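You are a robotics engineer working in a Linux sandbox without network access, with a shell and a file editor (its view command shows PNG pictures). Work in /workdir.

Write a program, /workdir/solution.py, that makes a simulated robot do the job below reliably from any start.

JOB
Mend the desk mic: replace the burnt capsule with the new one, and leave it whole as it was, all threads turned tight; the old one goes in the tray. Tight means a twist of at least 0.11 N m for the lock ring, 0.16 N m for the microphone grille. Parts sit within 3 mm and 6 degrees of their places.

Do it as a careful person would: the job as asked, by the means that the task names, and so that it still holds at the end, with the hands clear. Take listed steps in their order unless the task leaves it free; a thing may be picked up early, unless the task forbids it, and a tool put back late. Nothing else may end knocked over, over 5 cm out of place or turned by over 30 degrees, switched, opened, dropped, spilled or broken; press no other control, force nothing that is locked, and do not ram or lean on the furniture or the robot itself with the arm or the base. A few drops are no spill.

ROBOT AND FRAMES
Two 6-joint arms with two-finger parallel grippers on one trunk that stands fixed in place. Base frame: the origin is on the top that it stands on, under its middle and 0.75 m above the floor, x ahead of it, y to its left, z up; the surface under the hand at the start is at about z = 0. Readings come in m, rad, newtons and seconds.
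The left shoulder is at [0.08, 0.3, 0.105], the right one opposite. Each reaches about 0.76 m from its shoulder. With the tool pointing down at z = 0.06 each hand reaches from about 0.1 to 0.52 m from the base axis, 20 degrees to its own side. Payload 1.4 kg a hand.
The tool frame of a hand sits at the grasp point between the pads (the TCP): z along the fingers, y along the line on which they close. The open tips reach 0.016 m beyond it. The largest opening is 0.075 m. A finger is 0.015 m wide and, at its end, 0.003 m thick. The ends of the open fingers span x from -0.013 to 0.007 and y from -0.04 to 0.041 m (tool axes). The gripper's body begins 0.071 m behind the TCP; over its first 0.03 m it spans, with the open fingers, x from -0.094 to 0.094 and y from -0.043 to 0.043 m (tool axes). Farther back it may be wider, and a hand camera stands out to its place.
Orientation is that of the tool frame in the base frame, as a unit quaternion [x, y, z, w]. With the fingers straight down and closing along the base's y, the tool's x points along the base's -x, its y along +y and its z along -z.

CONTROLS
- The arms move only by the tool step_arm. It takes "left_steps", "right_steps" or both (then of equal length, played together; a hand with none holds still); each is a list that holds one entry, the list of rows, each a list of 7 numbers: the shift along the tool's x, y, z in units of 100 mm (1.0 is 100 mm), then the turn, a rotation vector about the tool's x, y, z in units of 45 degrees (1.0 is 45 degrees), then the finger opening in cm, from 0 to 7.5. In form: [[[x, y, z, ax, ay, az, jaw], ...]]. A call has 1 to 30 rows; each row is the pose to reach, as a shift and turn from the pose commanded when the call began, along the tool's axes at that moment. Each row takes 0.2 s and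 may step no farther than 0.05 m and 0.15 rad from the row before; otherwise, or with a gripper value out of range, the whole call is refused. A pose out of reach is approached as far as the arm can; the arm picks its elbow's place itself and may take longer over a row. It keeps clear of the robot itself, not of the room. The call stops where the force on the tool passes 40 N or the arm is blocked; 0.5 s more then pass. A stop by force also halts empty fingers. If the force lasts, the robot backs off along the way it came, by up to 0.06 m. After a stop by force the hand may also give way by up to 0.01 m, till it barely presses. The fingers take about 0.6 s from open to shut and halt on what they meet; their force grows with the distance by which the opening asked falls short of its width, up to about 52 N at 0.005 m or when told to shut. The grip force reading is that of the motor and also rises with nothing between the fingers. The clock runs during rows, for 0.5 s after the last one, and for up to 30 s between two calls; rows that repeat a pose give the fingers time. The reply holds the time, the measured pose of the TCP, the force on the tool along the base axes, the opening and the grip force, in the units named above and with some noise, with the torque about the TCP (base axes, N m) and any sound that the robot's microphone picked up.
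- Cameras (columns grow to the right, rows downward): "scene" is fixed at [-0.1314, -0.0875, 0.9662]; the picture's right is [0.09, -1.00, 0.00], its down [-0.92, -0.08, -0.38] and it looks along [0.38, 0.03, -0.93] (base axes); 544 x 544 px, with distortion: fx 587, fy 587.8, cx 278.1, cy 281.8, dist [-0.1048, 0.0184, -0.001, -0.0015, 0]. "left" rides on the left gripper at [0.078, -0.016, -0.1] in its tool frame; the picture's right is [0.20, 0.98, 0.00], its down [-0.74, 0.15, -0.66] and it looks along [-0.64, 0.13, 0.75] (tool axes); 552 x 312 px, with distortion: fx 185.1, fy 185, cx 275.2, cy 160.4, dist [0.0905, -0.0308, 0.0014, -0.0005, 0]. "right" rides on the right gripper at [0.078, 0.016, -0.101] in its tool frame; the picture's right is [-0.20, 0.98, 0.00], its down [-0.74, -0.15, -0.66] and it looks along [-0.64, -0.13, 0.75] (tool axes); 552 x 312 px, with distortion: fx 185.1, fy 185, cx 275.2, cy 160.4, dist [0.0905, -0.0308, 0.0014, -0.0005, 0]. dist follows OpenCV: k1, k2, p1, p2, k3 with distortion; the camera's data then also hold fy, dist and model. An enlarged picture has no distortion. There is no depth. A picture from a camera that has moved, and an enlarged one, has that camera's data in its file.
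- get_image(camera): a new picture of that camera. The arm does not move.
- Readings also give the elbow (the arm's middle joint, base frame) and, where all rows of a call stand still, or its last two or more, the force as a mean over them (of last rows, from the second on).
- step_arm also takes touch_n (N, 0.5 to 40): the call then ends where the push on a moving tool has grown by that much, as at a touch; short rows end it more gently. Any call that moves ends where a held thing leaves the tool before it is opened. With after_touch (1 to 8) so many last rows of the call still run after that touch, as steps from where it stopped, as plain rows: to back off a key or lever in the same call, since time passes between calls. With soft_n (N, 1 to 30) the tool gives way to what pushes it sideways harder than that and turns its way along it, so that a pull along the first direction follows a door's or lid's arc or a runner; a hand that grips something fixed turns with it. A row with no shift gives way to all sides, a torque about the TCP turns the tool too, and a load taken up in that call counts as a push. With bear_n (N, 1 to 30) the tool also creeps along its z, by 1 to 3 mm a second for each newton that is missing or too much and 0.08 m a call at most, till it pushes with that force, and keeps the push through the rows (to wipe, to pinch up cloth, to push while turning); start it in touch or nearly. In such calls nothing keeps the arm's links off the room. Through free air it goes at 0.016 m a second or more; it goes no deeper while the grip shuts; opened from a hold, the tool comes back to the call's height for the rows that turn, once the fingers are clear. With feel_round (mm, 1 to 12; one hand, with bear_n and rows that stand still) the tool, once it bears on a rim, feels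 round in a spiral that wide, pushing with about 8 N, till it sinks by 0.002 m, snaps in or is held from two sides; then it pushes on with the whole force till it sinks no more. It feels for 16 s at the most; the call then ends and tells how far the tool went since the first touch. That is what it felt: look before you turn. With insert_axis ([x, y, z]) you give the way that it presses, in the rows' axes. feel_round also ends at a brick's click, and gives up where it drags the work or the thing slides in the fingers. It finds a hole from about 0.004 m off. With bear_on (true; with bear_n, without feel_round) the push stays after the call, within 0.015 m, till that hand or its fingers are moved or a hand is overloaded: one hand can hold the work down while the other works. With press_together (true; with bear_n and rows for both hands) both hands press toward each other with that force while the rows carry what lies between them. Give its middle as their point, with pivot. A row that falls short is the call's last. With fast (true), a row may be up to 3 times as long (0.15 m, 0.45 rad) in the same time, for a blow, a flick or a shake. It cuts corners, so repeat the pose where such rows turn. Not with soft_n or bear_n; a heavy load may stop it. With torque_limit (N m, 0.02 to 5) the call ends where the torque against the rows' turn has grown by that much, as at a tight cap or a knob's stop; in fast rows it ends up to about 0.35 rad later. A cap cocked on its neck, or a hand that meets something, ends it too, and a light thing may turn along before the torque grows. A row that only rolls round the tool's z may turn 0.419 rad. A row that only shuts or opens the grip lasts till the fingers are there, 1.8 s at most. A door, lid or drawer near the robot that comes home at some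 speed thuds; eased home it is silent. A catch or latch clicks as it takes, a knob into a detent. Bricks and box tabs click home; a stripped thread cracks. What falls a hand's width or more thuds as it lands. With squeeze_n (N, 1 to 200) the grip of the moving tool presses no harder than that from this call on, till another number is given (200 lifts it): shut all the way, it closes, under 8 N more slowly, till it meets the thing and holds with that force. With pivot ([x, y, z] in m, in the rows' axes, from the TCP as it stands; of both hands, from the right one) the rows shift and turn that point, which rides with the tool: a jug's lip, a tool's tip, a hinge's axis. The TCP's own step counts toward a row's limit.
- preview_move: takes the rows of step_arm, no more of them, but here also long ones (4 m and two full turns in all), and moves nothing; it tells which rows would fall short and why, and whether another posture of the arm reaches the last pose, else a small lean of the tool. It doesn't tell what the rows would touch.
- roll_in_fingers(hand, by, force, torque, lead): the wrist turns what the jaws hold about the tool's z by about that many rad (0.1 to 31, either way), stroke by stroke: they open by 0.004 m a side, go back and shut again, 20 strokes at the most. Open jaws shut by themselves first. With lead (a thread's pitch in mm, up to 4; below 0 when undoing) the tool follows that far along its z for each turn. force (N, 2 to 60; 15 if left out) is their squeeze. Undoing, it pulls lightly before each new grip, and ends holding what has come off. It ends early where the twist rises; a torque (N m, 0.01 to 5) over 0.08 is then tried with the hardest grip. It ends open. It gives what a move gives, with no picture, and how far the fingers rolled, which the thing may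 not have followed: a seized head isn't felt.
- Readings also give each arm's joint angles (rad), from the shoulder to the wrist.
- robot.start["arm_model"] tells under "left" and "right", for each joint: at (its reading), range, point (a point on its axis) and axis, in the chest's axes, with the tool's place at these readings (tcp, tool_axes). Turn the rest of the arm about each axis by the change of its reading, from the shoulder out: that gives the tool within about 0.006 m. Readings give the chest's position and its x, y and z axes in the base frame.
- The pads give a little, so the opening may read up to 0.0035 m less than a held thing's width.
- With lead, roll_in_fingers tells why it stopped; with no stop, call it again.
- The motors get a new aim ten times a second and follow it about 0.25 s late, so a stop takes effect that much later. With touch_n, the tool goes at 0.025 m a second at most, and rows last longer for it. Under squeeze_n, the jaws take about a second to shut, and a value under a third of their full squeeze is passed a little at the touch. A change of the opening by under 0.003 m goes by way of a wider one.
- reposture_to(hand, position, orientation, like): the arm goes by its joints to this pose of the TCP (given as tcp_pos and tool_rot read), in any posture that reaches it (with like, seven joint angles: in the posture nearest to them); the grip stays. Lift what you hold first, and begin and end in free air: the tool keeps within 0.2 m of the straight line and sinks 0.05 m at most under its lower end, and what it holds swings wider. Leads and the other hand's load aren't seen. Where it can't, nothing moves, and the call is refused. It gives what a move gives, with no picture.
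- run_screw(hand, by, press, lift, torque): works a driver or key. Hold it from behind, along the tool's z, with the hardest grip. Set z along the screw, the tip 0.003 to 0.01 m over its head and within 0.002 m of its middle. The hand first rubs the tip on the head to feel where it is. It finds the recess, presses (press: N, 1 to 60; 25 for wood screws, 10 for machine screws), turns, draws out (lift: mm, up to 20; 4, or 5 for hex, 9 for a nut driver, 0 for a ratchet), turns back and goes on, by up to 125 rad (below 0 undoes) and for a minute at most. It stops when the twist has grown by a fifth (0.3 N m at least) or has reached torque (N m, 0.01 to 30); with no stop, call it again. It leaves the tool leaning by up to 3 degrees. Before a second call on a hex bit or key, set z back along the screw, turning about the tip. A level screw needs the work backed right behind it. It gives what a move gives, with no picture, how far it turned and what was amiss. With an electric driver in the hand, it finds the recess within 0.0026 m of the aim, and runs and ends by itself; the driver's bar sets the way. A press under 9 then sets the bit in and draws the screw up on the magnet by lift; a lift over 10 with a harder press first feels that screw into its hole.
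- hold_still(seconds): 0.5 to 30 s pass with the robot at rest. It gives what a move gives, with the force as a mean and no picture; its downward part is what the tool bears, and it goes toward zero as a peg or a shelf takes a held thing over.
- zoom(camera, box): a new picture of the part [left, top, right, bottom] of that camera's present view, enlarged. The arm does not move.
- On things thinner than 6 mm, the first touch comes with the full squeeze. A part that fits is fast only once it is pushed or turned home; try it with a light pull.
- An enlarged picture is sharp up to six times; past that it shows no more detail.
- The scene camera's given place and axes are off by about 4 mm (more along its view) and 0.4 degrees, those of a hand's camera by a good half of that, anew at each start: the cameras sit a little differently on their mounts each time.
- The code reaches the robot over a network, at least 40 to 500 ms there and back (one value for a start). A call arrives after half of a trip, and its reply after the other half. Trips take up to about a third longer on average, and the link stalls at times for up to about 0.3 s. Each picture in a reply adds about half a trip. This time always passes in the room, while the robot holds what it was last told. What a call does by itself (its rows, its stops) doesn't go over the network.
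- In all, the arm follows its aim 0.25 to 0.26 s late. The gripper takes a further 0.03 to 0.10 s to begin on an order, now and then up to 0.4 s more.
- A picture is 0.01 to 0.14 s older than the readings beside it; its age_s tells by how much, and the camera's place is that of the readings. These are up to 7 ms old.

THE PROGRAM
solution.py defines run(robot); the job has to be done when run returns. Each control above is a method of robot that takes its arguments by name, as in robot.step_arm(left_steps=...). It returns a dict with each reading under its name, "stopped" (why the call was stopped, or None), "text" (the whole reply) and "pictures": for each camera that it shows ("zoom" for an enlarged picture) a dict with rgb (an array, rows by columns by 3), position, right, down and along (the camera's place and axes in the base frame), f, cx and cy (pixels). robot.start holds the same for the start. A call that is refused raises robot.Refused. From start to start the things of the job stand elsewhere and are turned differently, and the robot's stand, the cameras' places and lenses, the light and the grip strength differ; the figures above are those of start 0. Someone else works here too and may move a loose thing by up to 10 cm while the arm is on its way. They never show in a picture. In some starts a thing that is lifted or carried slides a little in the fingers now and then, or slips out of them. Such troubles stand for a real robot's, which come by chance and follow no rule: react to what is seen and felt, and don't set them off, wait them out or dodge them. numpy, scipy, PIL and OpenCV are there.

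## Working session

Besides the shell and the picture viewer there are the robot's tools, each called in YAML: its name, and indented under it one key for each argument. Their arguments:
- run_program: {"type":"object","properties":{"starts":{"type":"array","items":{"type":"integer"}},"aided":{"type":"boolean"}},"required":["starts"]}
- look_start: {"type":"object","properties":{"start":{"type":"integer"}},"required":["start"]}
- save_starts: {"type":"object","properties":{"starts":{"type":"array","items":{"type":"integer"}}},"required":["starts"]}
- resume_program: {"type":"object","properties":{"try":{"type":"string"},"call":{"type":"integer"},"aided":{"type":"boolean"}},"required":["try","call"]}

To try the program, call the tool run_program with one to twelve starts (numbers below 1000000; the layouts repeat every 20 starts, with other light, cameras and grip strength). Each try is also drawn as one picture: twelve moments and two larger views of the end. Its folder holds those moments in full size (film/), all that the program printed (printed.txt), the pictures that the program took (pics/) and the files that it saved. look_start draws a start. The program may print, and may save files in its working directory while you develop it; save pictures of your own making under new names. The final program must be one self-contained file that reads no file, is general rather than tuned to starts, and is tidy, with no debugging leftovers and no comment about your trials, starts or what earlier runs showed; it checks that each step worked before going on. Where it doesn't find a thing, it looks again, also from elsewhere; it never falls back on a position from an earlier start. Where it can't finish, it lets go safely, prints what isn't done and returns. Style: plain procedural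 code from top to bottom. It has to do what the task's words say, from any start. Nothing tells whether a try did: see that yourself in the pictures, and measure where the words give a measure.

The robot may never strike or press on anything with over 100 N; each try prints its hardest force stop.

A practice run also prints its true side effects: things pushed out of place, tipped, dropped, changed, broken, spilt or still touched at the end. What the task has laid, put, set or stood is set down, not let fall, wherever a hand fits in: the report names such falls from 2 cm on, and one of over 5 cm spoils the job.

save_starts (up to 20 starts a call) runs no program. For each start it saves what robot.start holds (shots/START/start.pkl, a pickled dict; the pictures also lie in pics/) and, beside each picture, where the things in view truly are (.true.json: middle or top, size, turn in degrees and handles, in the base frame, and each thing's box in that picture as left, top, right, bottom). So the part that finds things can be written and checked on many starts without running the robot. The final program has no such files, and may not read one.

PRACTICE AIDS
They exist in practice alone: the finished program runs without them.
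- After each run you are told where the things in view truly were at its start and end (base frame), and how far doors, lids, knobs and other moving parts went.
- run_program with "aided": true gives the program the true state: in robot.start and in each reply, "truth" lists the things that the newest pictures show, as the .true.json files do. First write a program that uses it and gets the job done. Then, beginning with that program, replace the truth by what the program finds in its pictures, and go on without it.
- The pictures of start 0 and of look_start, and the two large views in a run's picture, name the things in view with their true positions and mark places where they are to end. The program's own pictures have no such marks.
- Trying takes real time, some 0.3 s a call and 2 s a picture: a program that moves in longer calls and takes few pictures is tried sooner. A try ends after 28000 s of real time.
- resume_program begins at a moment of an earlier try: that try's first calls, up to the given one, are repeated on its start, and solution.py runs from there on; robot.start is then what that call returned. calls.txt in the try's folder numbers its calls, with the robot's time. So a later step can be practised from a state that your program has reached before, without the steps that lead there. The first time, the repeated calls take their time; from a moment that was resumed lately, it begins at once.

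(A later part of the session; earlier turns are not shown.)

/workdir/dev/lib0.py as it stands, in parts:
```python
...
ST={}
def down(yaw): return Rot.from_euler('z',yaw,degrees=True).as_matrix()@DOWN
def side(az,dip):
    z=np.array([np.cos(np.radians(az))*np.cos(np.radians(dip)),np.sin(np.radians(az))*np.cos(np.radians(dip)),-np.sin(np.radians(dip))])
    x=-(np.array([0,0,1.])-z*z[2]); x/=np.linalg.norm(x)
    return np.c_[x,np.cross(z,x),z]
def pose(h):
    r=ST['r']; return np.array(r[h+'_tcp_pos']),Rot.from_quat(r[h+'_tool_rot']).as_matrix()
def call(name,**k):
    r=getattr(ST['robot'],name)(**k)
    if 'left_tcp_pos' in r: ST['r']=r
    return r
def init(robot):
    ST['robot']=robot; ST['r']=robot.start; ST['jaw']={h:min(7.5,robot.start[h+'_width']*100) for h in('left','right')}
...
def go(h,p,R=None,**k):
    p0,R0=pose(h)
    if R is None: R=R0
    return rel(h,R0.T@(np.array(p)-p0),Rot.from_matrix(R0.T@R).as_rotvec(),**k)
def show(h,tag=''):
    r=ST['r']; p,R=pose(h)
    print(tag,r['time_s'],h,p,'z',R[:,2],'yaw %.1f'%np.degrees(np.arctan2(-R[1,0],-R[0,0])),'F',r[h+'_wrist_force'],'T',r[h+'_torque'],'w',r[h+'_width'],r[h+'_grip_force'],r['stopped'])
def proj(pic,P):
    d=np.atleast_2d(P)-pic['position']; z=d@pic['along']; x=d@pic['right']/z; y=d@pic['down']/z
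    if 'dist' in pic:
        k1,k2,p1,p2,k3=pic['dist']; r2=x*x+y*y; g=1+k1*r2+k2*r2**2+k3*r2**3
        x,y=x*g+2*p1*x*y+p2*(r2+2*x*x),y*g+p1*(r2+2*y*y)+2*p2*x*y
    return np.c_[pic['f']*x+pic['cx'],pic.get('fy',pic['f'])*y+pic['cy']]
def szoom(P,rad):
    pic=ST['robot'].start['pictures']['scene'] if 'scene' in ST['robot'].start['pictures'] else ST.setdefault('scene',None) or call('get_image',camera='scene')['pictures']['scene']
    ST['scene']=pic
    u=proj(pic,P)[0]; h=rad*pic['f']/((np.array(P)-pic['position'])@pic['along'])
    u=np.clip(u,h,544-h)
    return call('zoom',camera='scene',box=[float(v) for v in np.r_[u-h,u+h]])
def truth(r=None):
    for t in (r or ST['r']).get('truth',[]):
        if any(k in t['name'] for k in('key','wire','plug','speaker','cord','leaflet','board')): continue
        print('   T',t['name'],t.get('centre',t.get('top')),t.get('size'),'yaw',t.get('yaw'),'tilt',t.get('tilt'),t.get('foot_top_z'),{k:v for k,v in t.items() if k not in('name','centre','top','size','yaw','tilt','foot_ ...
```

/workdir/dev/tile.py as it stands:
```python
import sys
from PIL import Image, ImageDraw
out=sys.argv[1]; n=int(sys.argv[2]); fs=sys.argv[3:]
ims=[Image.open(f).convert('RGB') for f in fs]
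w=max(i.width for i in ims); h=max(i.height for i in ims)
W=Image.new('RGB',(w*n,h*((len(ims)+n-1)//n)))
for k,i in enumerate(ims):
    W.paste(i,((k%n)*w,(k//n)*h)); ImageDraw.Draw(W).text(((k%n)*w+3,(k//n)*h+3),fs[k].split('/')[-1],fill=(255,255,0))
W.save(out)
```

```bash
cd /workdir; d=$(ls -d runs/* | tail -1); python3 dev/tile.py dev/t.png 3 $d/pics/0*zoom*.png $d/pics/01*right.png; cat $d/printed.txt | cut -c1-170
```

```text
 1.9 right [ 0.2447 -0.3305  0.1495] z [ 0.008  0.    -1.   ] yaw 0.1 F [1.6, 0.3, -0.6] T [0.01, -0.04, 0.0] w 0.0749 0.1 None
 5.0 right [ 0.2392 -0.3294  0.1508] z [ 0.  0. -1.] yaw 54.3 F [1.4, -0.6, 1.7] T [0.05, -0.01, -0.02] w 0.0749 0.0 None
 7.0 right [ 0.2388 -0.33    0.1499] z [-0.0045 -0.0001 -1.    ] yaw 55.2 F [0.9, -0.1, -0.5] T [-0.01, -0.01, -0.02] w 0.0 38.8 None
 11.3 right [ 0.2355 -0.3299  0.1491] z [-0.0178  0.0033 -0.9998] yaw -34.0 F [0.8, 0.1, -0.2] T [-0.01, 0.01, 0.06] w 0.0749 0.1 None
 13.3 right [ 0.2381 -0.3297  0.1489] z [-0.0095  0.003  -0.9999] yaw -35.2 F [0.3, 0.1, -1.1] T [0.0, 0.03, 0.01] w 0.0 34.9 None
 15.2 right [ 0.2397 -0.3301  0.1495] z [-0.0006 -0.0019 -1.    ] yaw -35.2 F [-1.0, 0.0, -1.1] T [0.01, 0.02, -0.03] w 0.0454 0.1 None
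 18.6 right [ 0.2455 -0.331   0.1527] z [ 0.0214 -0.0027 -0.9998] yaw 29.3 F [-0.3, -0.4, 0.5] T [-0.02, 0.01, 0.0] w 0.0454 0.0 None
ax0 1 19.5 right [ 0.2452 -0.331   0.1524] z [ 0.0214 -0.0027 -0.9998] yaw 29.3 F [1.5, -0.6, 0.9] T [0.03, 0.02, -0.02] w 0.0454 0.1 None
ax0 1 20.4 right [ 0.2442 -0.3314  0.1525] z [ 0.0214 -0.0027 -0.9998] yaw 29.4 F [2.0, -0.3, 0.0] T [-0.03, -0.01, 0.01] w 0.0454 0.1 None
ax0 1 21.3 right [ 0.2432 -0.3316  0.1524] z [ 0.0233 -0.0021 -0.9997] yaw 29.4 F [1.7, -0.5, 1.8] T [-0.04, 0.02, -0.03] w 0.0454 0.1 None
ax0 1 22.2 right [ 0.2419 -0.3318  0.1513] z [ 0.0194 -0.0032 -0.9998] yaw 29.4 F [0.7, 0.1, 0.9] T [-0.03, 0.01, 0.02] w 0.0454 0.1 None
ax0 1 23.1 right [ 0.2414 -0.3322  0.1516] z [ 0.0214 -0.0026 -0.9998] yaw 29.6 F [1.3, 0.2, 0.1] T [-0.03, 0.0, -0.01] w 0.0454 0.0 None
ax0 1 23.9 right [ 0.2415 -0.3322  0.1515] z [ 0.0214 -0.0026 -0.9998] yaw 29.6 F [1.3, 0.1, 0.9] T [0.0, -0.05, -0.05] w 0.0454 0.0 None
ax0 -1 24.8 right [ 0.2415 -0.3324  0.1518] z [ 0.0214 -0.0026 -0.9998] yaw 29.7 F [0.4, -0.3, -0.1] T [0.0, -0.01, 0.01] w 0.0454 0.0 None
ax0 -1 25.7 right [ 0.2417 -0.3322  0.1518] z [ 0.0219 -0.0045 -0.9997] yaw 29.8 F [0.1, -0.6, -0.2] T [0.02, 0.0, -0.03] w 0.0454 0.1 None
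ax0 -1 26.6 right [ 0.2419 -0.3316  0.152 ] z [ 0.0219 -0.0045 -0.9997] yaw 29.9 F [0.1, -0.1, -0.7] T [0.01, -0.02, 0.01] w 0.0454 0.0 None
ax0 -1 27.4 right [ 0.2419 -0.3317  0.152 ] z [ 0.0219 -0.0045 -0.9997] yaw 29.9 F [0.4, -0.5, -0.6] T [0.0, -0.01, 0.01] w 0.0454 0.0 None
ax0 -1 28.3 right [ 0.2421 -0.3317  0.152 ] z [ 0.0219 -0.0045 -0.9997] yaw 29.9 F [0.0, -0.3, -0.7] T [0.01, -0.01, 0.01] w 0.0454 0.1 None
ax0 -1 29.2 right [ 0.2423 -0.3315  0.1518] z [ 0.0195 -0.0031 -0.9998] yaw 29.9 F [0.3, 0.5, -1.0] T [0.0, 0.0, 0.01] w 0.0454 0.2 None
ax0 -1 30.1 right [ 0.2425 -0.3311  0.1512] z [ 0.017  -0.0017 -0.9999] yaw 29.9 F [-1.3, -0.2, -0.7] T [0.04, -0.03, 0.06] w 0.0454 0.1 None
ax0 -1 31.0 right [ 0.2426 -0.3308  0.151 ] z [ 0.017  -0.0017 -0.9999] yaw 29.9 F [-1.6, -1.0, -1.4] T [0.02, -0.01, 0.03] w 0.0454 0.0 None
ax1 1 32.0 right [ 0.2434 -0.3304  0.1517] z [ 0.0195 -0.0031 -0.9998] yaw 29.9 F [-0.8, -1.5, 0.6] T [0.02, 0.0, 0.04] w 0.0454 0.0 None
ax1 1 32.9 right [ 0.2436 -0.3298  0.1518] z [ 0.0195 -0.0031 -0.9998] yaw 30.0 F [-0.9, -0.2, -0.2] T [0.03, -0.01, 0.02] w 0.0454 0.1 None
ax1 1 33.8 right [ 0.2437 -0.3286  0.152 ] z [ 0.0195 -0.0031 -0.9998] yaw 30.0 F [-0.9, -0.8, -0.1] T [0.05, -0.02, 0.01] w 0.0454 0.0 None
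ax1 1 34.6 right [ 0.2434 -0.3273  0.152 ] z [ 0.0195 -0.0031 -0.9998] yaw 30.0 F [-0.6, -1.7, 0.0] T [0.0, 0.03, 0.06] w 0.0454 0.1 None
ax1 1 35.7 right [ 0.2437 -0.3267  0.152 ] z [ 0.0214 -0.0025 -0.9998] yaw 30.0 F [0.4, -0.7, 0.4] T [0.06, -0.01, 0.03] w 0.0454 0.0 None
ax1 1 36.5 right [ 0.2435 -0.3252  0.1518] z [ 0.0214 -0.0026 -0.9998] yaw 29.9 F [1.0, -0.5, 0.5] T [0.04, 0.01, 0.07] w 0.0454 0.0 None
ax1 -1 37.5 right [ 0.2435 -0.3254  0.1518] z [ 0.0195 -0.0031 -0.9998] yaw 29.9 F [0.0, -0.6, -0.1] T [0.01, -0.04, 0.01] w 0.0454 0.1 None
ax1 -1 38.4 right [ 0.2437 -0.3263  0.1519] z [ 0.0214 -0.0026 -0.9998] yaw 29.8 F [0.6, 0.3, 0.4] T [0.01, 0.0, -0.04] w 0.0454 0.0 None
ax1 -1 39.2 right [ 0.2436 -0.3264  0.152 ] z [ 0.0214 -0.0026 -0.9998] yaw 29.7 F [-0.3, 0.5, 0.6] T [0.03, -0.02, -0.03] w 0.0454 0.1 None
ax1 -1 40.2 right [ 0.2436 -0.3266  0.152 ] z [ 0.0214 -0.0026 -0.9998] yaw 29.8 F [0.0, 1.3, -0.2] T [0.02, -0.02, -0.01] w 0.0454 0.0 None
ax1 -1 41.0 right [ 0.2435 -0.3272  0.152 ] z [ 0.0194 -0.0031 -0.9998] yaw 29.7 F [0.5, 0.8, -0.8] T [0.0, 0.0, 0.01] w 0.0454 0.1 None
ax1 -1 41.9 right [ 0.2436 -0.3272  0.152 ] z [ 0.0194 -0.0031 -0.9998] yaw 29.7 F [-1.1, 0.5, -1.0] T [0.02, 0.06, -0.02] w 0.0454 0.1 None
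ax1 -1 42.8 right [ 0.2435 -0.3286  0.1518] z [ 0.0194 -0.0031 -0.9998] yaw 29.7 F [-0.9, 0.7, -0.1] T [0.01, 0.01, 0.0] w 0.0454 0.1 None
ax1 -1 43.6 right [ 0.2438 -0.3291  0.1517] z [ 0.0194 -0.0031 -0.9998] yaw 29.7 F [-0.5, 0.6, -0.6] T [0.0, -0.01, -0.02] w 0.0454 0.0 None
ax2 1 44.5 right [ 0.244  -0.3291  0.1513] z [ 0.017  -0.0017 -0.9999] yaw 29.7 F [-0.8, 1.0, -0.7] T [0.0, 0.03, -0.04] w 0.0454 0.1 None
ax2 1 45.4 right [ 0.2442 -0.3292  0.1513] z [ 0.017  -0.0017 -0.9999] yaw 29.7 F [-0.8, 0.4, 0.2] T [0.02, 0.02, -0.05] w 0.0454 0.0 None
ax2 1 46.3 right [ 0.2444 -0.3293  0.1511] z [ 0.0194 -0.0031 -0.9998] yaw 29.7 F [-0.9, 0.3, 0.9] T [0.03, 0.0, 0.02] w 0.0454 0.0 None
ax2 1 47.1 right [ 0.2453 -0.3299  0.1509] z [ 0.0233 -0.0021 -0.9997] yaw 29.7 F [0.5, -0.3, 0.3] T [0.04, 0.04, 0.01] w 0.0454 0.0 None
ax2 1 48.0 right [ 0.2454 -0.33    0.1508] z [ 0.0233 -0.0021 -0.9997] yaw 29.7 F [-0.3, 0.5, 0.2] T [-0.01, 0.05, 0.01] w 0.0454 0.0 None
ax2 1 48.9 right [ 0.2456 -0.3301  0.1499] z [ 0.0233 -0.0021 -0.9997] yaw 29.7 F [0.7, 0.9, 1.4] T [-0.02, 0.04, -0.03] w 0.0454 0.1 None
ax2 -1 49.8 right [ 0.2455 -0.3301  0.1499] z [ 0.0233 -0.0021 -0.9997] yaw 29.7 F [-0.1, 0.5, 1.2] T [0.0, 0.05, -0.02] w 0.0454 0.1 None
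ax2 -1 50.7 right [ 0.2455 -0.3301  0.1499] z [ 0.0233 -0.0021 -0.9997] yaw 29.7 F [-0.2, 0.6, -0.2] T [-0.01, 0.01, -0.01] w 0.0454 0.0 None
ax2 -1 51.5 right [ 0.2454 -0.3302  0.15  ] z [ 0.0214 -0.0026 -0.9998] yaw 29.7 F [-0.5, 0.3, -1.6] T [0.0, 0.0, 0.0] w 0.0454 0.0 None
ax2 -1 52.4 right [ 0.2453 -0.3302  0.1501] z [ 0.0214 -0.0026 -0.9998] yaw 29.7 F [-1.7, 0.8, -1.0] T [0.03, -0.1, -0.04] w 0.0454 0.0 None
ax2 -1 53.3 right [ 0.2452 -0.33    0.1503] z [ 0.0214 -0.0026 -0.9998] yaw 29.7 F [-1.2, 1.3, -0.5] T [0.02, -0.02, -0.02] w 0.0454 0.0 None
ax2 -1 54.1 right [ 0.2455 -0.33    0.1503] z [ 0.0233 -0.0021 -0.9997] yaw 29.7 F [-0.8, 0.1, -1.2] T [0.04, 0.0, 0.0] w 0.0454 0.0 None
ax2 -1 55.0 right [ 0.2461 -0.3301  0.1516] z [ 0.0257 -0.0035 -0.9997] yaw 29.7 F [-0.4, 0.6, -1.4] T [0.02, -0.03, -0.05] w 0.0454 0.0 None
ax2 -1 55.9 right [ 0.2467 -0.3301  0.1529] z [ 0.0277 -0.003  -0.9996] yaw 29.8 F [-1.0, 0.0, -1.8] T [-0.01, -0.02, -0.02] w 0.0454 0.1 None
 59.6 right [ 0.2469 -0.3301  0.153 ] z [ 0.0282 -0.0049 -0.9996] yaw 29.7 F [-1.5, 0.3, -1.9] T [0.0, -0.06, -0.02] w 0.0454 0.1 None
```

View /workdir/dev/t.png

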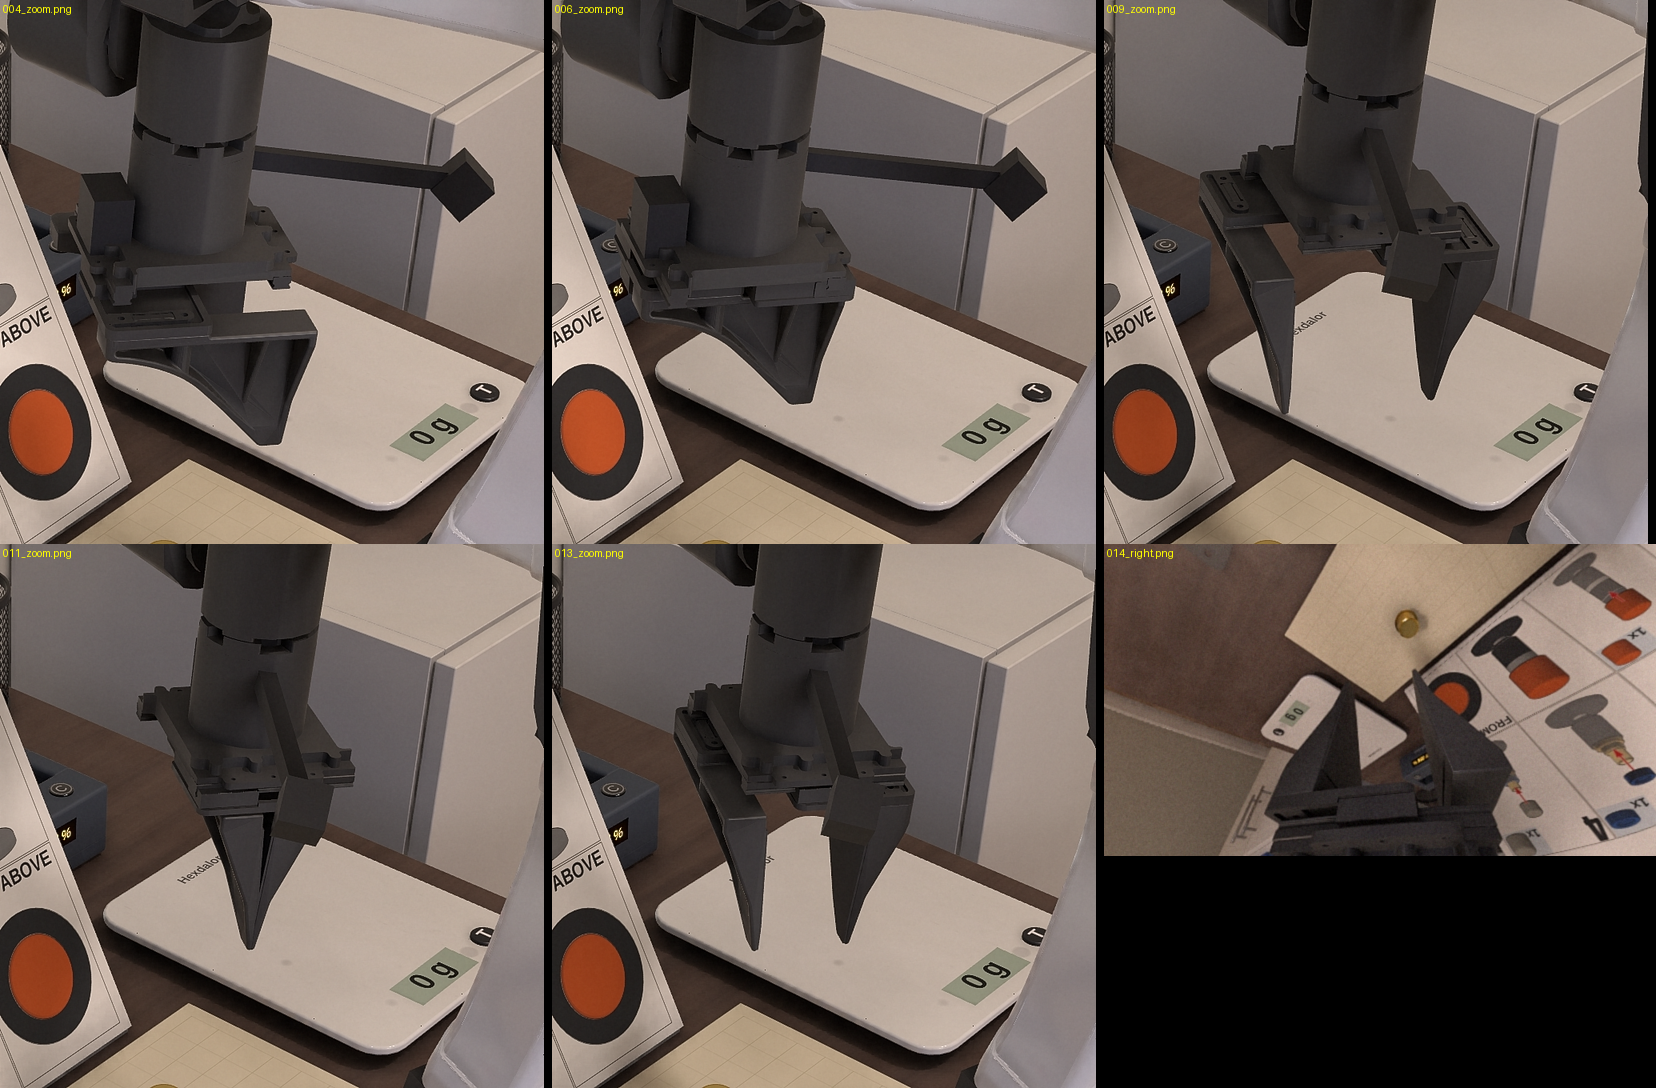

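```bash
cd /workdir; cat >> dev/lib0.py <<'EOF'
import builtins
_LOG=open('log.txt','w')
def print(*a): builtins.print(*a,file=_LOG,flush=True)
def cam_of(h):
    st=ST['robot'].start
    if h not in ST.setdefault('mount',{}):
        pic=st['pictures'][h] if h in st['pictures'] else call('get_image',camera=h)['pictures'][h]
        r=st if h in st['pictures'] else ST['r']
        p,R=np.array(r[h+'_tcp_pos']),Rot.from_quat(r[h+'_tool_rot']).as_matrix()
        ST['mount'][h]=({k:v for k,v in pic.items() if k!='rgb'},p,R)
    pic,p0,R0=ST['mount'][h]; p,R=pose(h); pic=dict(pic)
    pic['position']=p+R@R0.T@(pic['position']-p0)
    for k in('right','down','along'): pic[k]=R@R0.T@pic[k]
    return pic
def hzoom(h,P,rad):
    pic=cam_of(h)
    u=proj(pic,P)[0]; s=min(155,rad*pic['f']/((np.array(P)-pic['position'])@pic['along']))
    u=np.clip(u,[s,s],[552-s,312-s])
    r=call('zoom',camera=h,box=[float(v) for v in np.r_[u-s,u+s]])
    keep(r); return r
def keep(r):
    ST['n']=ST.get('n',0)+1
    pickle.dump({k:v for k,v in r.items()}|{'state':{k:v for k,v in ST['r'].items() if k!='pictures'}},open('k%02d.pkl'%ST['n'],'wb'))
def thing(name,r=None):
    for t in (r or ST['r'])['truth']:
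        if t['name']==name: return np.array(t.get('centre',t.get('top')))
def settle(h,p,R,n=2,**k):
    for i in range(n): go(h,p,R,hold=1,**k)
EOF
cat > dev/e2.py <<'EOF'
def run(robot):
    init(robot)
    m=thing('foam windscreen'); m[2]=0
    az=np.degrees(np.arctan2(m[1]+.3,m[0]-.06)); u=np.array([np.cos(np.radians(az)),np.sin(np.radians(az)),0])
    h='left'
    go(h,[.28,.15,.16],down(-40)); show(h)
    a=-72; v=np.array([np.cos(np.radians(a)),np.sin(np.radians(a)),0])
    go(h,m-v*.12+[0,0,.13],side(a,40)); show(h)
    settle(h,m-v*.07+[0,0,.09],side(a,40)); show(h)
    keep(call('get_image',camera=h)); hzoom(h,m+[0,0,.08],.10); truth()
    h='right'
    go(h,[.24,-.28,.17],down(az)); 
    settle(h,m-u*.07+[0,0,.17],down(az)); show(h)
    keep(call('get_image',camera=h)); hzoom(h,m+[0,0,.09],.09); truth()
    settle(h,m-u*.03+[0,0,.178],down(az)); show(h)
    hzoom(h,m+[0,0,.10],.08)
    keep(szoom(m+[0,0,.08],.09))
EOF
cat dev/lib0.py dev/e2.py > solution.py
```

```text
(no output)
```

run_program:
  starts: [10]
  aided: true

```text
start 10: the program ran to its end; ended at 17 s after 15 calls; force stops 0; side effects: none; picture: runs/005_start10/film.png
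truly, at the start (base frame, m): capsule middle [0.264, -0.3, 0.023], turned 45.0 degrees; foam windscreen middle [0.231, -0.085, 0.123], turned -90.0 degrees; microphone grille middle [0.231, -0.085, 0.111], turned -90.0 degrees; scrap tray top [0.231, 0.177, 0.01], turned -90.0 degrees; caps lock key middle [0.403, 0.265, 0.026], slid to -0.0 (shut 0.0, open 0.004); tab key middle [0.421, 0.27, 0.027], slid to -0.0 (shut 0.0, open 0.004); left shift key middle [0.385, 0.258, 0.026], slid to -0.0 (shut 0.0, open 0.004); tilde key middle [0.44, 0.277, 0.028], slid to -0.0 (shut 0.0, open 0.004); left control key middle [0.365, 0.265, 0.025], slid to -0.0 (shut 0.0, open 0.004); q key middle [0.424, 0.246, 0.027], slid to -0.0 (shut 0.0, open 0.004); one key middle [0.442, 0.258, 0.028], slid to -0.0 (shut 0.0, open 0.004); a key middle [0.406, 0.239, 0.026], slid to -0.0 (shut 0.0, open 0.004); system key middle [0.367, 0.241, 0.025], slid to -0.0 (shut 0.0, open 0.004); escape key middle [0.463, 0.28, 0.029], slid to -0.0 (shut 0.0, open 0.004); red wire middle [0.363, 0.312, 0.012]; small speaker middle [0.383, 0.312, 0.008], turned -104.0 degrees
truly, at the end (base frame, m): capsule middle [0.264, -0.3, 0.023], turned 45.0 degrees; foam windscreen middle [0.231, -0.085, 0.123], turned -90.0 degrees; microphone grille middle [0.231, -0.085, 0.111], turned -90.0 degrees; scrap tray top [0.231, 0.177, 0.01], turned -90.0 degrees; desk mic middle [0.231, -0.085, 0.051], turned -90.0 degrees; cream project board middle [0.251, -0.085, 0.003], turned -90.0 degrees; right control key middle [0.396, 0.006, 0.025], slid to -0.0 (shut 0.0, open 0.004); menu key middle [0.394, 0.029, 0.025], slid to -0.0 (shut 0.0, open 0.004); function key middle [0.391, 0.053, 0.025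], slid to -0.0 (shut 0.0, open 0.004); tray middle [0.231, 0.177, 0.016], turned -90.0 degrees; right alt key middle [0.388, 0.076, 0.025], slid to -0.0 (shut 0.0, open 0.004); right shift key middle [0.414, 0.022, 0.026], slid to -0.0 (shut 0.0, open 0.004); slash key middle [0.409, 0.058, 0.025], slid to -0.0 (shut 0.0, open 0.004); full stop key middle [0.407, 0.076, 0.025], slid to -0.0 (shut 0.0, open 0.004); enter key middle [0.433, 0.02, 0.026], slid to -0.0 (shut 0.0, open 0.004); comma key middle [0.405, 0.095, 0.025], slid to -0.0 (shut 0.0, open 0.004)
truly, parts that move: caps lock key slides from 0 (shut) to 4 (open) mm: -0 at the start, -0 to -0 on the way, -0 at the end; tab key slides from 0 (shut) to 4 (open) mm: -0 at the start, -0 to -0 on the way, -0 at the end; left shift key slides from 0 (shut) to 4 (open) mm: -0 at the start, -0 to -0 on the way, -0 at the end; tilde key slides from 0 (shut) to 4 (open) mm: -0 at the start, -0 to -0 on the way, -0 at the end; left control key slides from 0 (shut) to 4 (open) mm: -0 at the start, -0 to -0 on the way, -0 at the end; q key slides from 0 (shut) to 4 (open) mm: -0 at the start, -0 to -0 on the way, -0 at the end; one key slides from 0 (shut) to 4 (open) mm: -0 at the start, -0 to -0 on the way, -0 at the end; a key slides from 0 (shut) to 4 (open) mm: -0 at the start, -0 to -0 on the way, -0 at the end
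```

```bash
cd /workdir; d=$(ls -d runs/* | tail -1); ls $d $d/pics; python3 dev/tile.py dev/t.png 3 $(ls $d/pics/*.png | grep -v 000_); cat $d/log.txt | cut -c1-170
```

```text
runs/005_start10:
calls.txt
film
film.png
k01.pkl
k02.pkl
k03.pkl
k04.pkl
k05.pkl
k06.pkl
log.txt
pics
printed.txt
solution.py

runs/005_start10/pics:
000_left.json
000_left.png
000_right.json
000_right.png
000_scene.json
000_scene.png
006_left.json
006_left.png
007_zoom.json
007_zoom.png
012_right.json
012_right.png
013_zoom.json
013_zoom.png
016_zoom.json
016_zoom.png
017_zoom.json
017_zoom.png
 2.3 left [0.2812 0.1462 0.1536] z [-0.0114 -0.0022 -0.9999] yaw -39.9 F [1.7, 0.0, 0.0] T [-0.05, 0.03, 0.0] w 0.0749 0.0 None
 4.5 left [0.1944 0.034  0.1357] z [ 0.2463 -0.7196 -0.6493] yaw -71.4 F [1.7, -0.8, 0.8] T [0.07, 0.02, -0.03] w 0.0749 0.1 None
 7.1 left [ 0.208  -0.0179  0.0868] z [ 0.232  -0.7268 -0.6465] yaw -72.8 F [0.0, -0.5, 0.1] T [0.04, 0.02, -0.04] w 0.0749 0.0 None
   T capsule [0.264, -0.3, 0.023] [0.027, 0.027, 0.034] yaw 45.0 tilt 0 [0.006, 0.04] 
   T foam windscreen [0.231, -0.085, 0.123] [0.058, 0.058, 0.053] yaw -90.0 tilt 0 [0.096, 0.149] 
   T microphone grille [0.231, -0.085, 0.111] [0.045, 0.045, 0.062] yaw -90.0 tilt 0 [0.08, 0.142] 
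   T scrap tray [0.231, 0.177, 0.01] [0.094, 0.074] yaw -90.0 tilt None None 
   T desk mic [0.231, -0.085, 0.051] [0.092, 0.092, 0.09] yaw -90.0 tilt 0 [0.006, 0.096] 
   T tray [0.231, 0.177, 0.016] [0.1, 0.08, 0.02] yaw -90.0 tilt 0 [0.006, 0.026] 
 13.0 right [ 0.1848 -0.141   0.1698] z [-0.0036 -0.0062 -1.    ] yaw 51.8 F [-1.1, -1.1, -1.5] T [0.01, 0.03, -0.01] w 0.0749 0.1 None
   T capsule [0.264, -0.3, 0.023] [0.027, 0.027, 0.034] yaw 45.0 tilt 0 [0.006, 0.04] 
   T foam windscreen [0.231, -0.085, 0.123] [0.058, 0.058, 0.053] yaw -90.0 tilt 0 [0.096, 0.149] 
   T microphone grille [0.231, -0.085, 0.111] [0.045, 0.045, 0.062] yaw -90.0 tilt 0 [0.08, 0.142] 
   T scrap tray [0.231, 0.177, 0.01] [0.094, 0.074] yaw -90.0 tilt None None 
   T desk mic [0.231, -0.085, 0.051] [0.092, 0.092, 0.09] yaw -90.0 tilt 0 [0.006, 0.096] 
   T tray [0.231, 0.177, 0.016] [0.1, 0.08, 0.02] yaw -90.0 tilt 0 [0.006, 0.026] 
 15.8 right [ 0.2145 -0.105   0.1773] z [ 0.0127  0.0105 -0.9999] yaw 51.4 F [0.4, 1.8, 1.2] T [0.03, 0.03, -0.01] w 0.0749 0.1 None
```

View /workdir/dev/t.png

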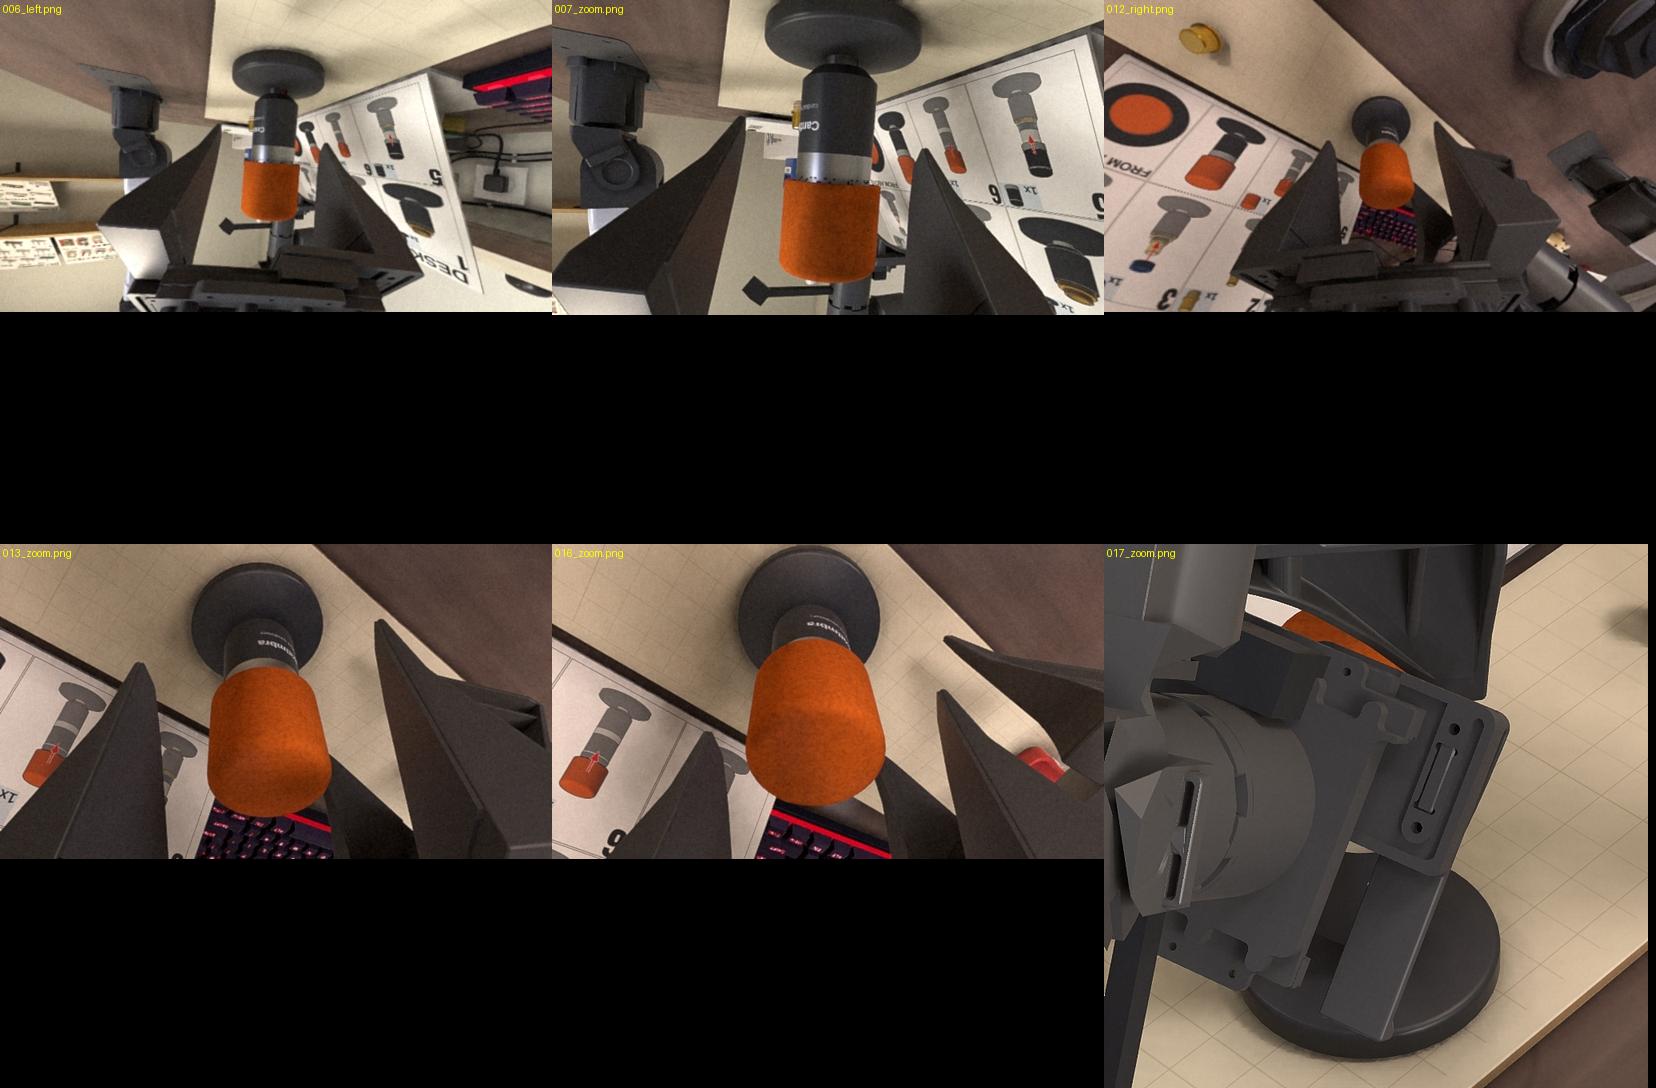

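```bash
cd /workdir; cat > dev/fit0.py <<'EOF'
def unit(v):
    return v/np.linalg.norm(v)
def rounded(r,h,fr,top=True,n=3):
    a=np.linspace(0,np.pi/2,n+1)
    pts=[(r-fr+fr*np.cos(t),h-fr+fr*np.sin(t)) for t in a]
    return pts
def outline(body,eye,step=0.0012):
    """edge points of a turned body: positions, tangents"""
    prof,marks,o,a=body['prof'],body['marks'],body['o'],body['a']
    c=eye-o; ch=c@a; e1=c-ch*a; rho=np.linalg.norm(e1); e1=e1/rho; e2=np.cross(a,e1)
    seg=np.diff(prof,axis=0); L=np.linalg.norm(seg,axis=1); nr,nh=seg[:,1]/L,-seg[:,0]/L
    out=[]
    for i in range(len(seg)):
        if nr[i]>1e-6:
            ct=(nr[i]*prof[i,0]+nh[i]*(prof[i,1]-ch))/(nr[i]*rho)
            if abs(ct)<1:
                n=max(1,int(L[i]/step)); t=(np.arange(n)+.5)/n
                q=prof[i]+t[:,None]*seg[i]
                for s in(1,-1):
                    st=s*np.sqrt(1-ct*ct)
                    out.append(np.c_[q[:,0]*ct,q[:,0]*st,q[:,1],np.tile([seg[i,0]*ct,seg[i,0]*st,seg[i,1]]/L[i],(n,1)),np.tile([nr[i]*ct,nr[i]*st,nh[i]],(n,1)),np.ones(n)])
        if i==0: continue
        r,h=prof[i]; n=int(2*np.pi*r/step)+1; th=(np.arange(n)+.5)*2*np.pi/n; ct,st=np.cos(th),np.sin(th)
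        f0=nr[i-1]*(r-rho*ct)+nh[i-1]*(h-ch)<0; f1=nr[i]*(r-rho*ct)+nh[i]*(h-ch)<0
        convex=seg[i-1,0]*seg[i,1]-seg[i-1,1]*seg[i,0]>1e-12
        sil=(f0!=f1)&convex
        k=sil|((f0&f1)&any(abs(r-m[0])+abs(h-m[1])<1e-6 for m in marks))
        mr,mh=nr[i-1]+nr[i],nh[i-1]+nh[i]
        out.append(np.c_[r*ct,r*st,h+0*ct,-st,ct,0*ct,mr*ct,mr*st,mh+0*ct,sil][k])
    out=np.vstack(out); B=np.array([e1,e2,a])
    return o+out[:,:3]@B,out[:,3:6]@B,out[:,6:9]@B,out[:,9]>0
def hidden(P,eye,bodies):
    d=eye-P; d/=np.linalg.norm(d,axis=1)[:,None]
    t=np.r_[0.0005:0.01:0.001,0.01:0.16:0.002]
    Q=P[:,None]+t[None,:,None]*d[:,None]
    hid=np.zeros(len(P),bool)
    for b in bodies:
        q=Q-b['o']; h=q@b['a']; r=np.sqrt(np.maximum((q*q).sum(-1)-h*h,0))
        pr=b['prof']; hh=np.maximum.accumulate(pr[:,1])+np.arange(len(pr))*1e-8
        R=np.interp(h,hh,pr[:,0],left=0,right=0)
        hid|=((r<R-0.0003)&(h>hh[0]+0.0002)&(h<hh[-1]-0.0002)).any(1)
    return hid
def edges(pic,bodies,others=(),mask=None,step=0.0012):
    eye=pic['position']
    parts=[outline(b,eye,step) for b in bodies]
    P,T,N,S=[np.concatenate([p[i] for p in parts]) for i in range(4)]
    W=np.concatenate([np.full(len(p[0]),i) for i,p in enumerate(parts)])
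    u=proj(pic,P); t=proj(pic,P+T*1e-4)-u; t/=np.linalg.norm(t,axis=1)[:,None]+1e-12
    n=np.c_[t[:,1],-t[:,0]]
    n*=np.where(((proj(pic,P+N*1e-4)-u)*n).sum(1)<0,-1,1)[:,None]
    H,Wd=pic['rgb'].shape[:2]
    k=(u[:,0]>3)&(u[:,0]<Wd-4)&(u[:,1]>3)&(u[:,1]<H-4)
    k[k]=~hidden(P[k],eye,list(bodies)+list(others))
    if mask is not None: k[k]=mask[u[k,1].astype(int),u[k,0].astype(int)]==0
    return P[k],u[k],n[k],S[k],W[k]
def feat(rgb,sig=0.8):
    f=np.log(cv2.GaussianBlur(rgb.astype(np.float32),(0,0),sig)+25)
    m=f.mean(2,keepdims=True)
    return (m*0.6+(f-m)*1.5).astype(np.float32)
def strips(F,u,n,R):
    s=np.arange(-R-1,R+1.01,0.5)
    X=(u[:,None]+s[None,:,None]*n[:,None]).astype(np.float32)
    t=np.c_[-n[:,1],n[:,0]].astype(np.float32)[:,None]
    V=sum(cv2.remap(F,X[...,0]+k*t[...,0],X[...,1]+k*t[...,1],cv2.INTER_LINEAR,borderMode=cv2.BORDER_REPLICATE) for k in(-1.5,0,1.5))/3
    G=np.linalg.norm(V[:,4:]-V[:,:-4],axis=2)
    return s[2:-2],G
def moved(bodies,x,c):
    R=Rot.from_rotvec(x[3:]).as_matrix()
    return [dict(b,o=c+R@(b['o']-c)+x[:3],a=R@b['a']) for b in bodies]
def fit(pic,bodies,others=(),mask=None,ranges=(12,8,5,3,2,2),sp=0.01,sa=0.1,dbg=None):
    F=feat(pic['rgb'])
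    tot=np.zeros(6); prior=np.diag(np.r_[[1/sp**2]*3,[1/sa**2]*3])
    for R in ranges:
        P,u,n,S,W=edges(pic,bodies,others,mask)
        c=P.mean(0)
        s,G=strips(F,u,n,R)
        pk=np.zeros_like(G); pk[:,1:-1]=np.where((G[:,1:-1]>=G[:,:-2])&(G[:,1:-1]>G[:,2:]),G[:,1:-1],0)
        j=np.clip((pk*np.exp(-.5*(s/R)**2)).argmax(1),1,len(s)-2); i=np.arange(len(j))
        g0,g1,g2=G[i,j-1],G[i,j],G[i,j+1]
        d=s[j]+.5*np.clip(.5*(g0-g2)/np.minimum(g0-2*g1+g2,-1e-6),-1,1)
        w0=np.clip(pk[i,j]/0.25,0,1)**2
        J=np.stack([((proj(pic,P+(e[:3]+np.cross(e[3:],P-c))*1e-5)-u)*n).sum(1)/1e-5 for e in np.eye(6)],1)
        x=np.zeros(6)
        for sc in np.geomspace(R,max(.6,R/5),6):
            w=w0/(1+((d-J@x)/sc)**2)**2/8
            A=J.T@(J*w[:,None])+prior
            x=np.linalg.solve(A,J.T@(w*d)-prior@tot)
        tot+=x; bodies=moved(bodies,x,c)
    res=d-J@x; good=(abs(res)<1.2)&(w0>.15)
    if dbg is not None: dbg.append(draw(pic,u+n*(J@x)[:,None],good))
    return bodies,good.mean(),np.sqrt(np.mean(res[good]**2))
def draw(pic,u,good=None,k=2):
    im=cv2.resize(pic['rgb'],None,fx=k,fy=k,interpolation=cv2.INTER_CUBIC)
    for i,p in enumerate(u):
        cv2.circle(im,tuple(np.round((p+.5)*k-.5).astype(int)),1,(0,255,0) if good is None or good[i] else (255,0,0),-1)
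    return im
def body(prof,marks,o,a=(0,0,1.)):
    return dict(prof=np.array(prof,float)/1000,marks=np.array(marks,float).reshape(-1,2)/1000,o=np.array(o,float),a=np.array(a,float))
def shift_search(pic,bodies,others=(),mask=None,R=40):
    P,u,n,S,W=edges(pic,bodies,others,mask,step=.002)
    F=feat(pic['rgb'],1.5); gx,gy=cv2.Sobel(F,-1,1,0)/8,cv2.Sobel(F,-1,0,1)/8
    gx,gy=[cv2.copyMakeBorder(g,R,R,R,R,cv2.BORDER_CONSTANT) for g in(gx,gy)]
    acc=0
    for (x,y),(a,b) in zip(np.round(u).astype(int),n):
        acc=acc+np.minimum(np.linalg.norm(a*gx[y:y+2*R+1,x:x+2*R+1]+b*gy[y:y+2*R+1,x:x+2*R+1],axis=2),.06)
    y,x=np.unravel_index(acc.argmax(),acc.shape)
    z=(P.mean(0)-pic['position'])@pic['along']
    d=((x-R)*pic['right']+(y-R)*pic['down'])*z/pic['f']
    return [dict(b,o=b['o']+d) for b in bodies]
EOF
cat > dev/off.py <<'EOF'
import numpy as np, cv2, pickle, json, glob, builtins
from PIL import Image
src=open('/workdir/dev/lib0.py').read().replace("_LOG=open('log.txt','w')","").replace("def print(*a): builtins.print(*a,file=_LOG,flush=True)","")
exec(src); exec(open('/workdir/dev/fit0.py').read())
def load(f):
    p=json.load(open(f.replace('.png','.json'))); p={k:(np.array(v) if isinstance(v,list) else v) for k,v in p.items()}
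    p['rgb']=np.array(Image.open(f).convert('RGB')); return p
def tile(ims,n,out='/workdir/dev/t.png'):
    w=max(i.shape[1] for i in ims); h=max(i.shape[0] for i in ims)
    W=np.zeros((h*((len(ims)+n-1)//n),w*n,3),np.uint8)
    for k,i in enumerate(ims): W[(k//n)*h:(k//n)*h+i.shape[0],(k%n)*w:(k%n)*w+i.shape[1]]=i
    Image.fromarray(W).save(out)
EOF
cat > dev/o1.py <<'EOF'
exec(open('/workdir/dev/off.py').read())
BASE=[(0,0),(46,0)]+rounded(46,12,2.5)+[(7.5,12),(7.5,20),(14,20),(22,27),(22,74),(22.5,74),(22.5,84),(22,84),(22,90),(0,90)]
FOAM=[(0,0),(29,0)]+rounded(29,53,8,n=4)+[(0,53)]
dbg=[]
for f in ['runs/002_start14/pics/007_zoom.png','runs/005_start10/pics/007_zoom.png','runs/005_start10/pics/013_zoom.png','runs/005_start10/pics/016_zoom.png']:
    pic=load(f)
    B=[body(BASE,[(22.5,74)],[.231,-.085,.006]),body(FOAM,[],[.231,-.085,.096])]
    B=shift_search(pic,B)
    B,q,rms=fit(pic,B,dbg=dbg)
    print(B[0]['o'],B[1]['o'],B[0]['a'],q,rms)
dbg[0]=dbg[0][250:,100:900]
tile([dbg[0],dbg[1][:,200:900],dbg[2][:,200:900],dbg[3][:,200:900]],2)
EOF
python3 dev/o1.py
```

```text
[ 0.2344 -0.0874  0.0046] [ 0.2352 -0.0883  0.0946] [ 0.0094 -0.01    0.9999] 0.6955782312925171 0.40966788351843514
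[ 0.2259 -0.0788  0.0053] [ 0.2329 -0.0775  0.0951] [0.078  0.0145 0.9968] 0.696969696969697 0.5271607030604564
[ 0.2368 -0.0942  0.0074] [ 0.2356 -0.0901  0.0973] [-0.0133  0.0462  0.9988] 0.7880794701986755 0.5915747849554757
[ 0.2364 -0.0953  0.0074] [ 0.2352 -0.0915  0.0973] [-0.014   0.0418  0.999 ] 0.8400770712909441 0.5057103835137815
```

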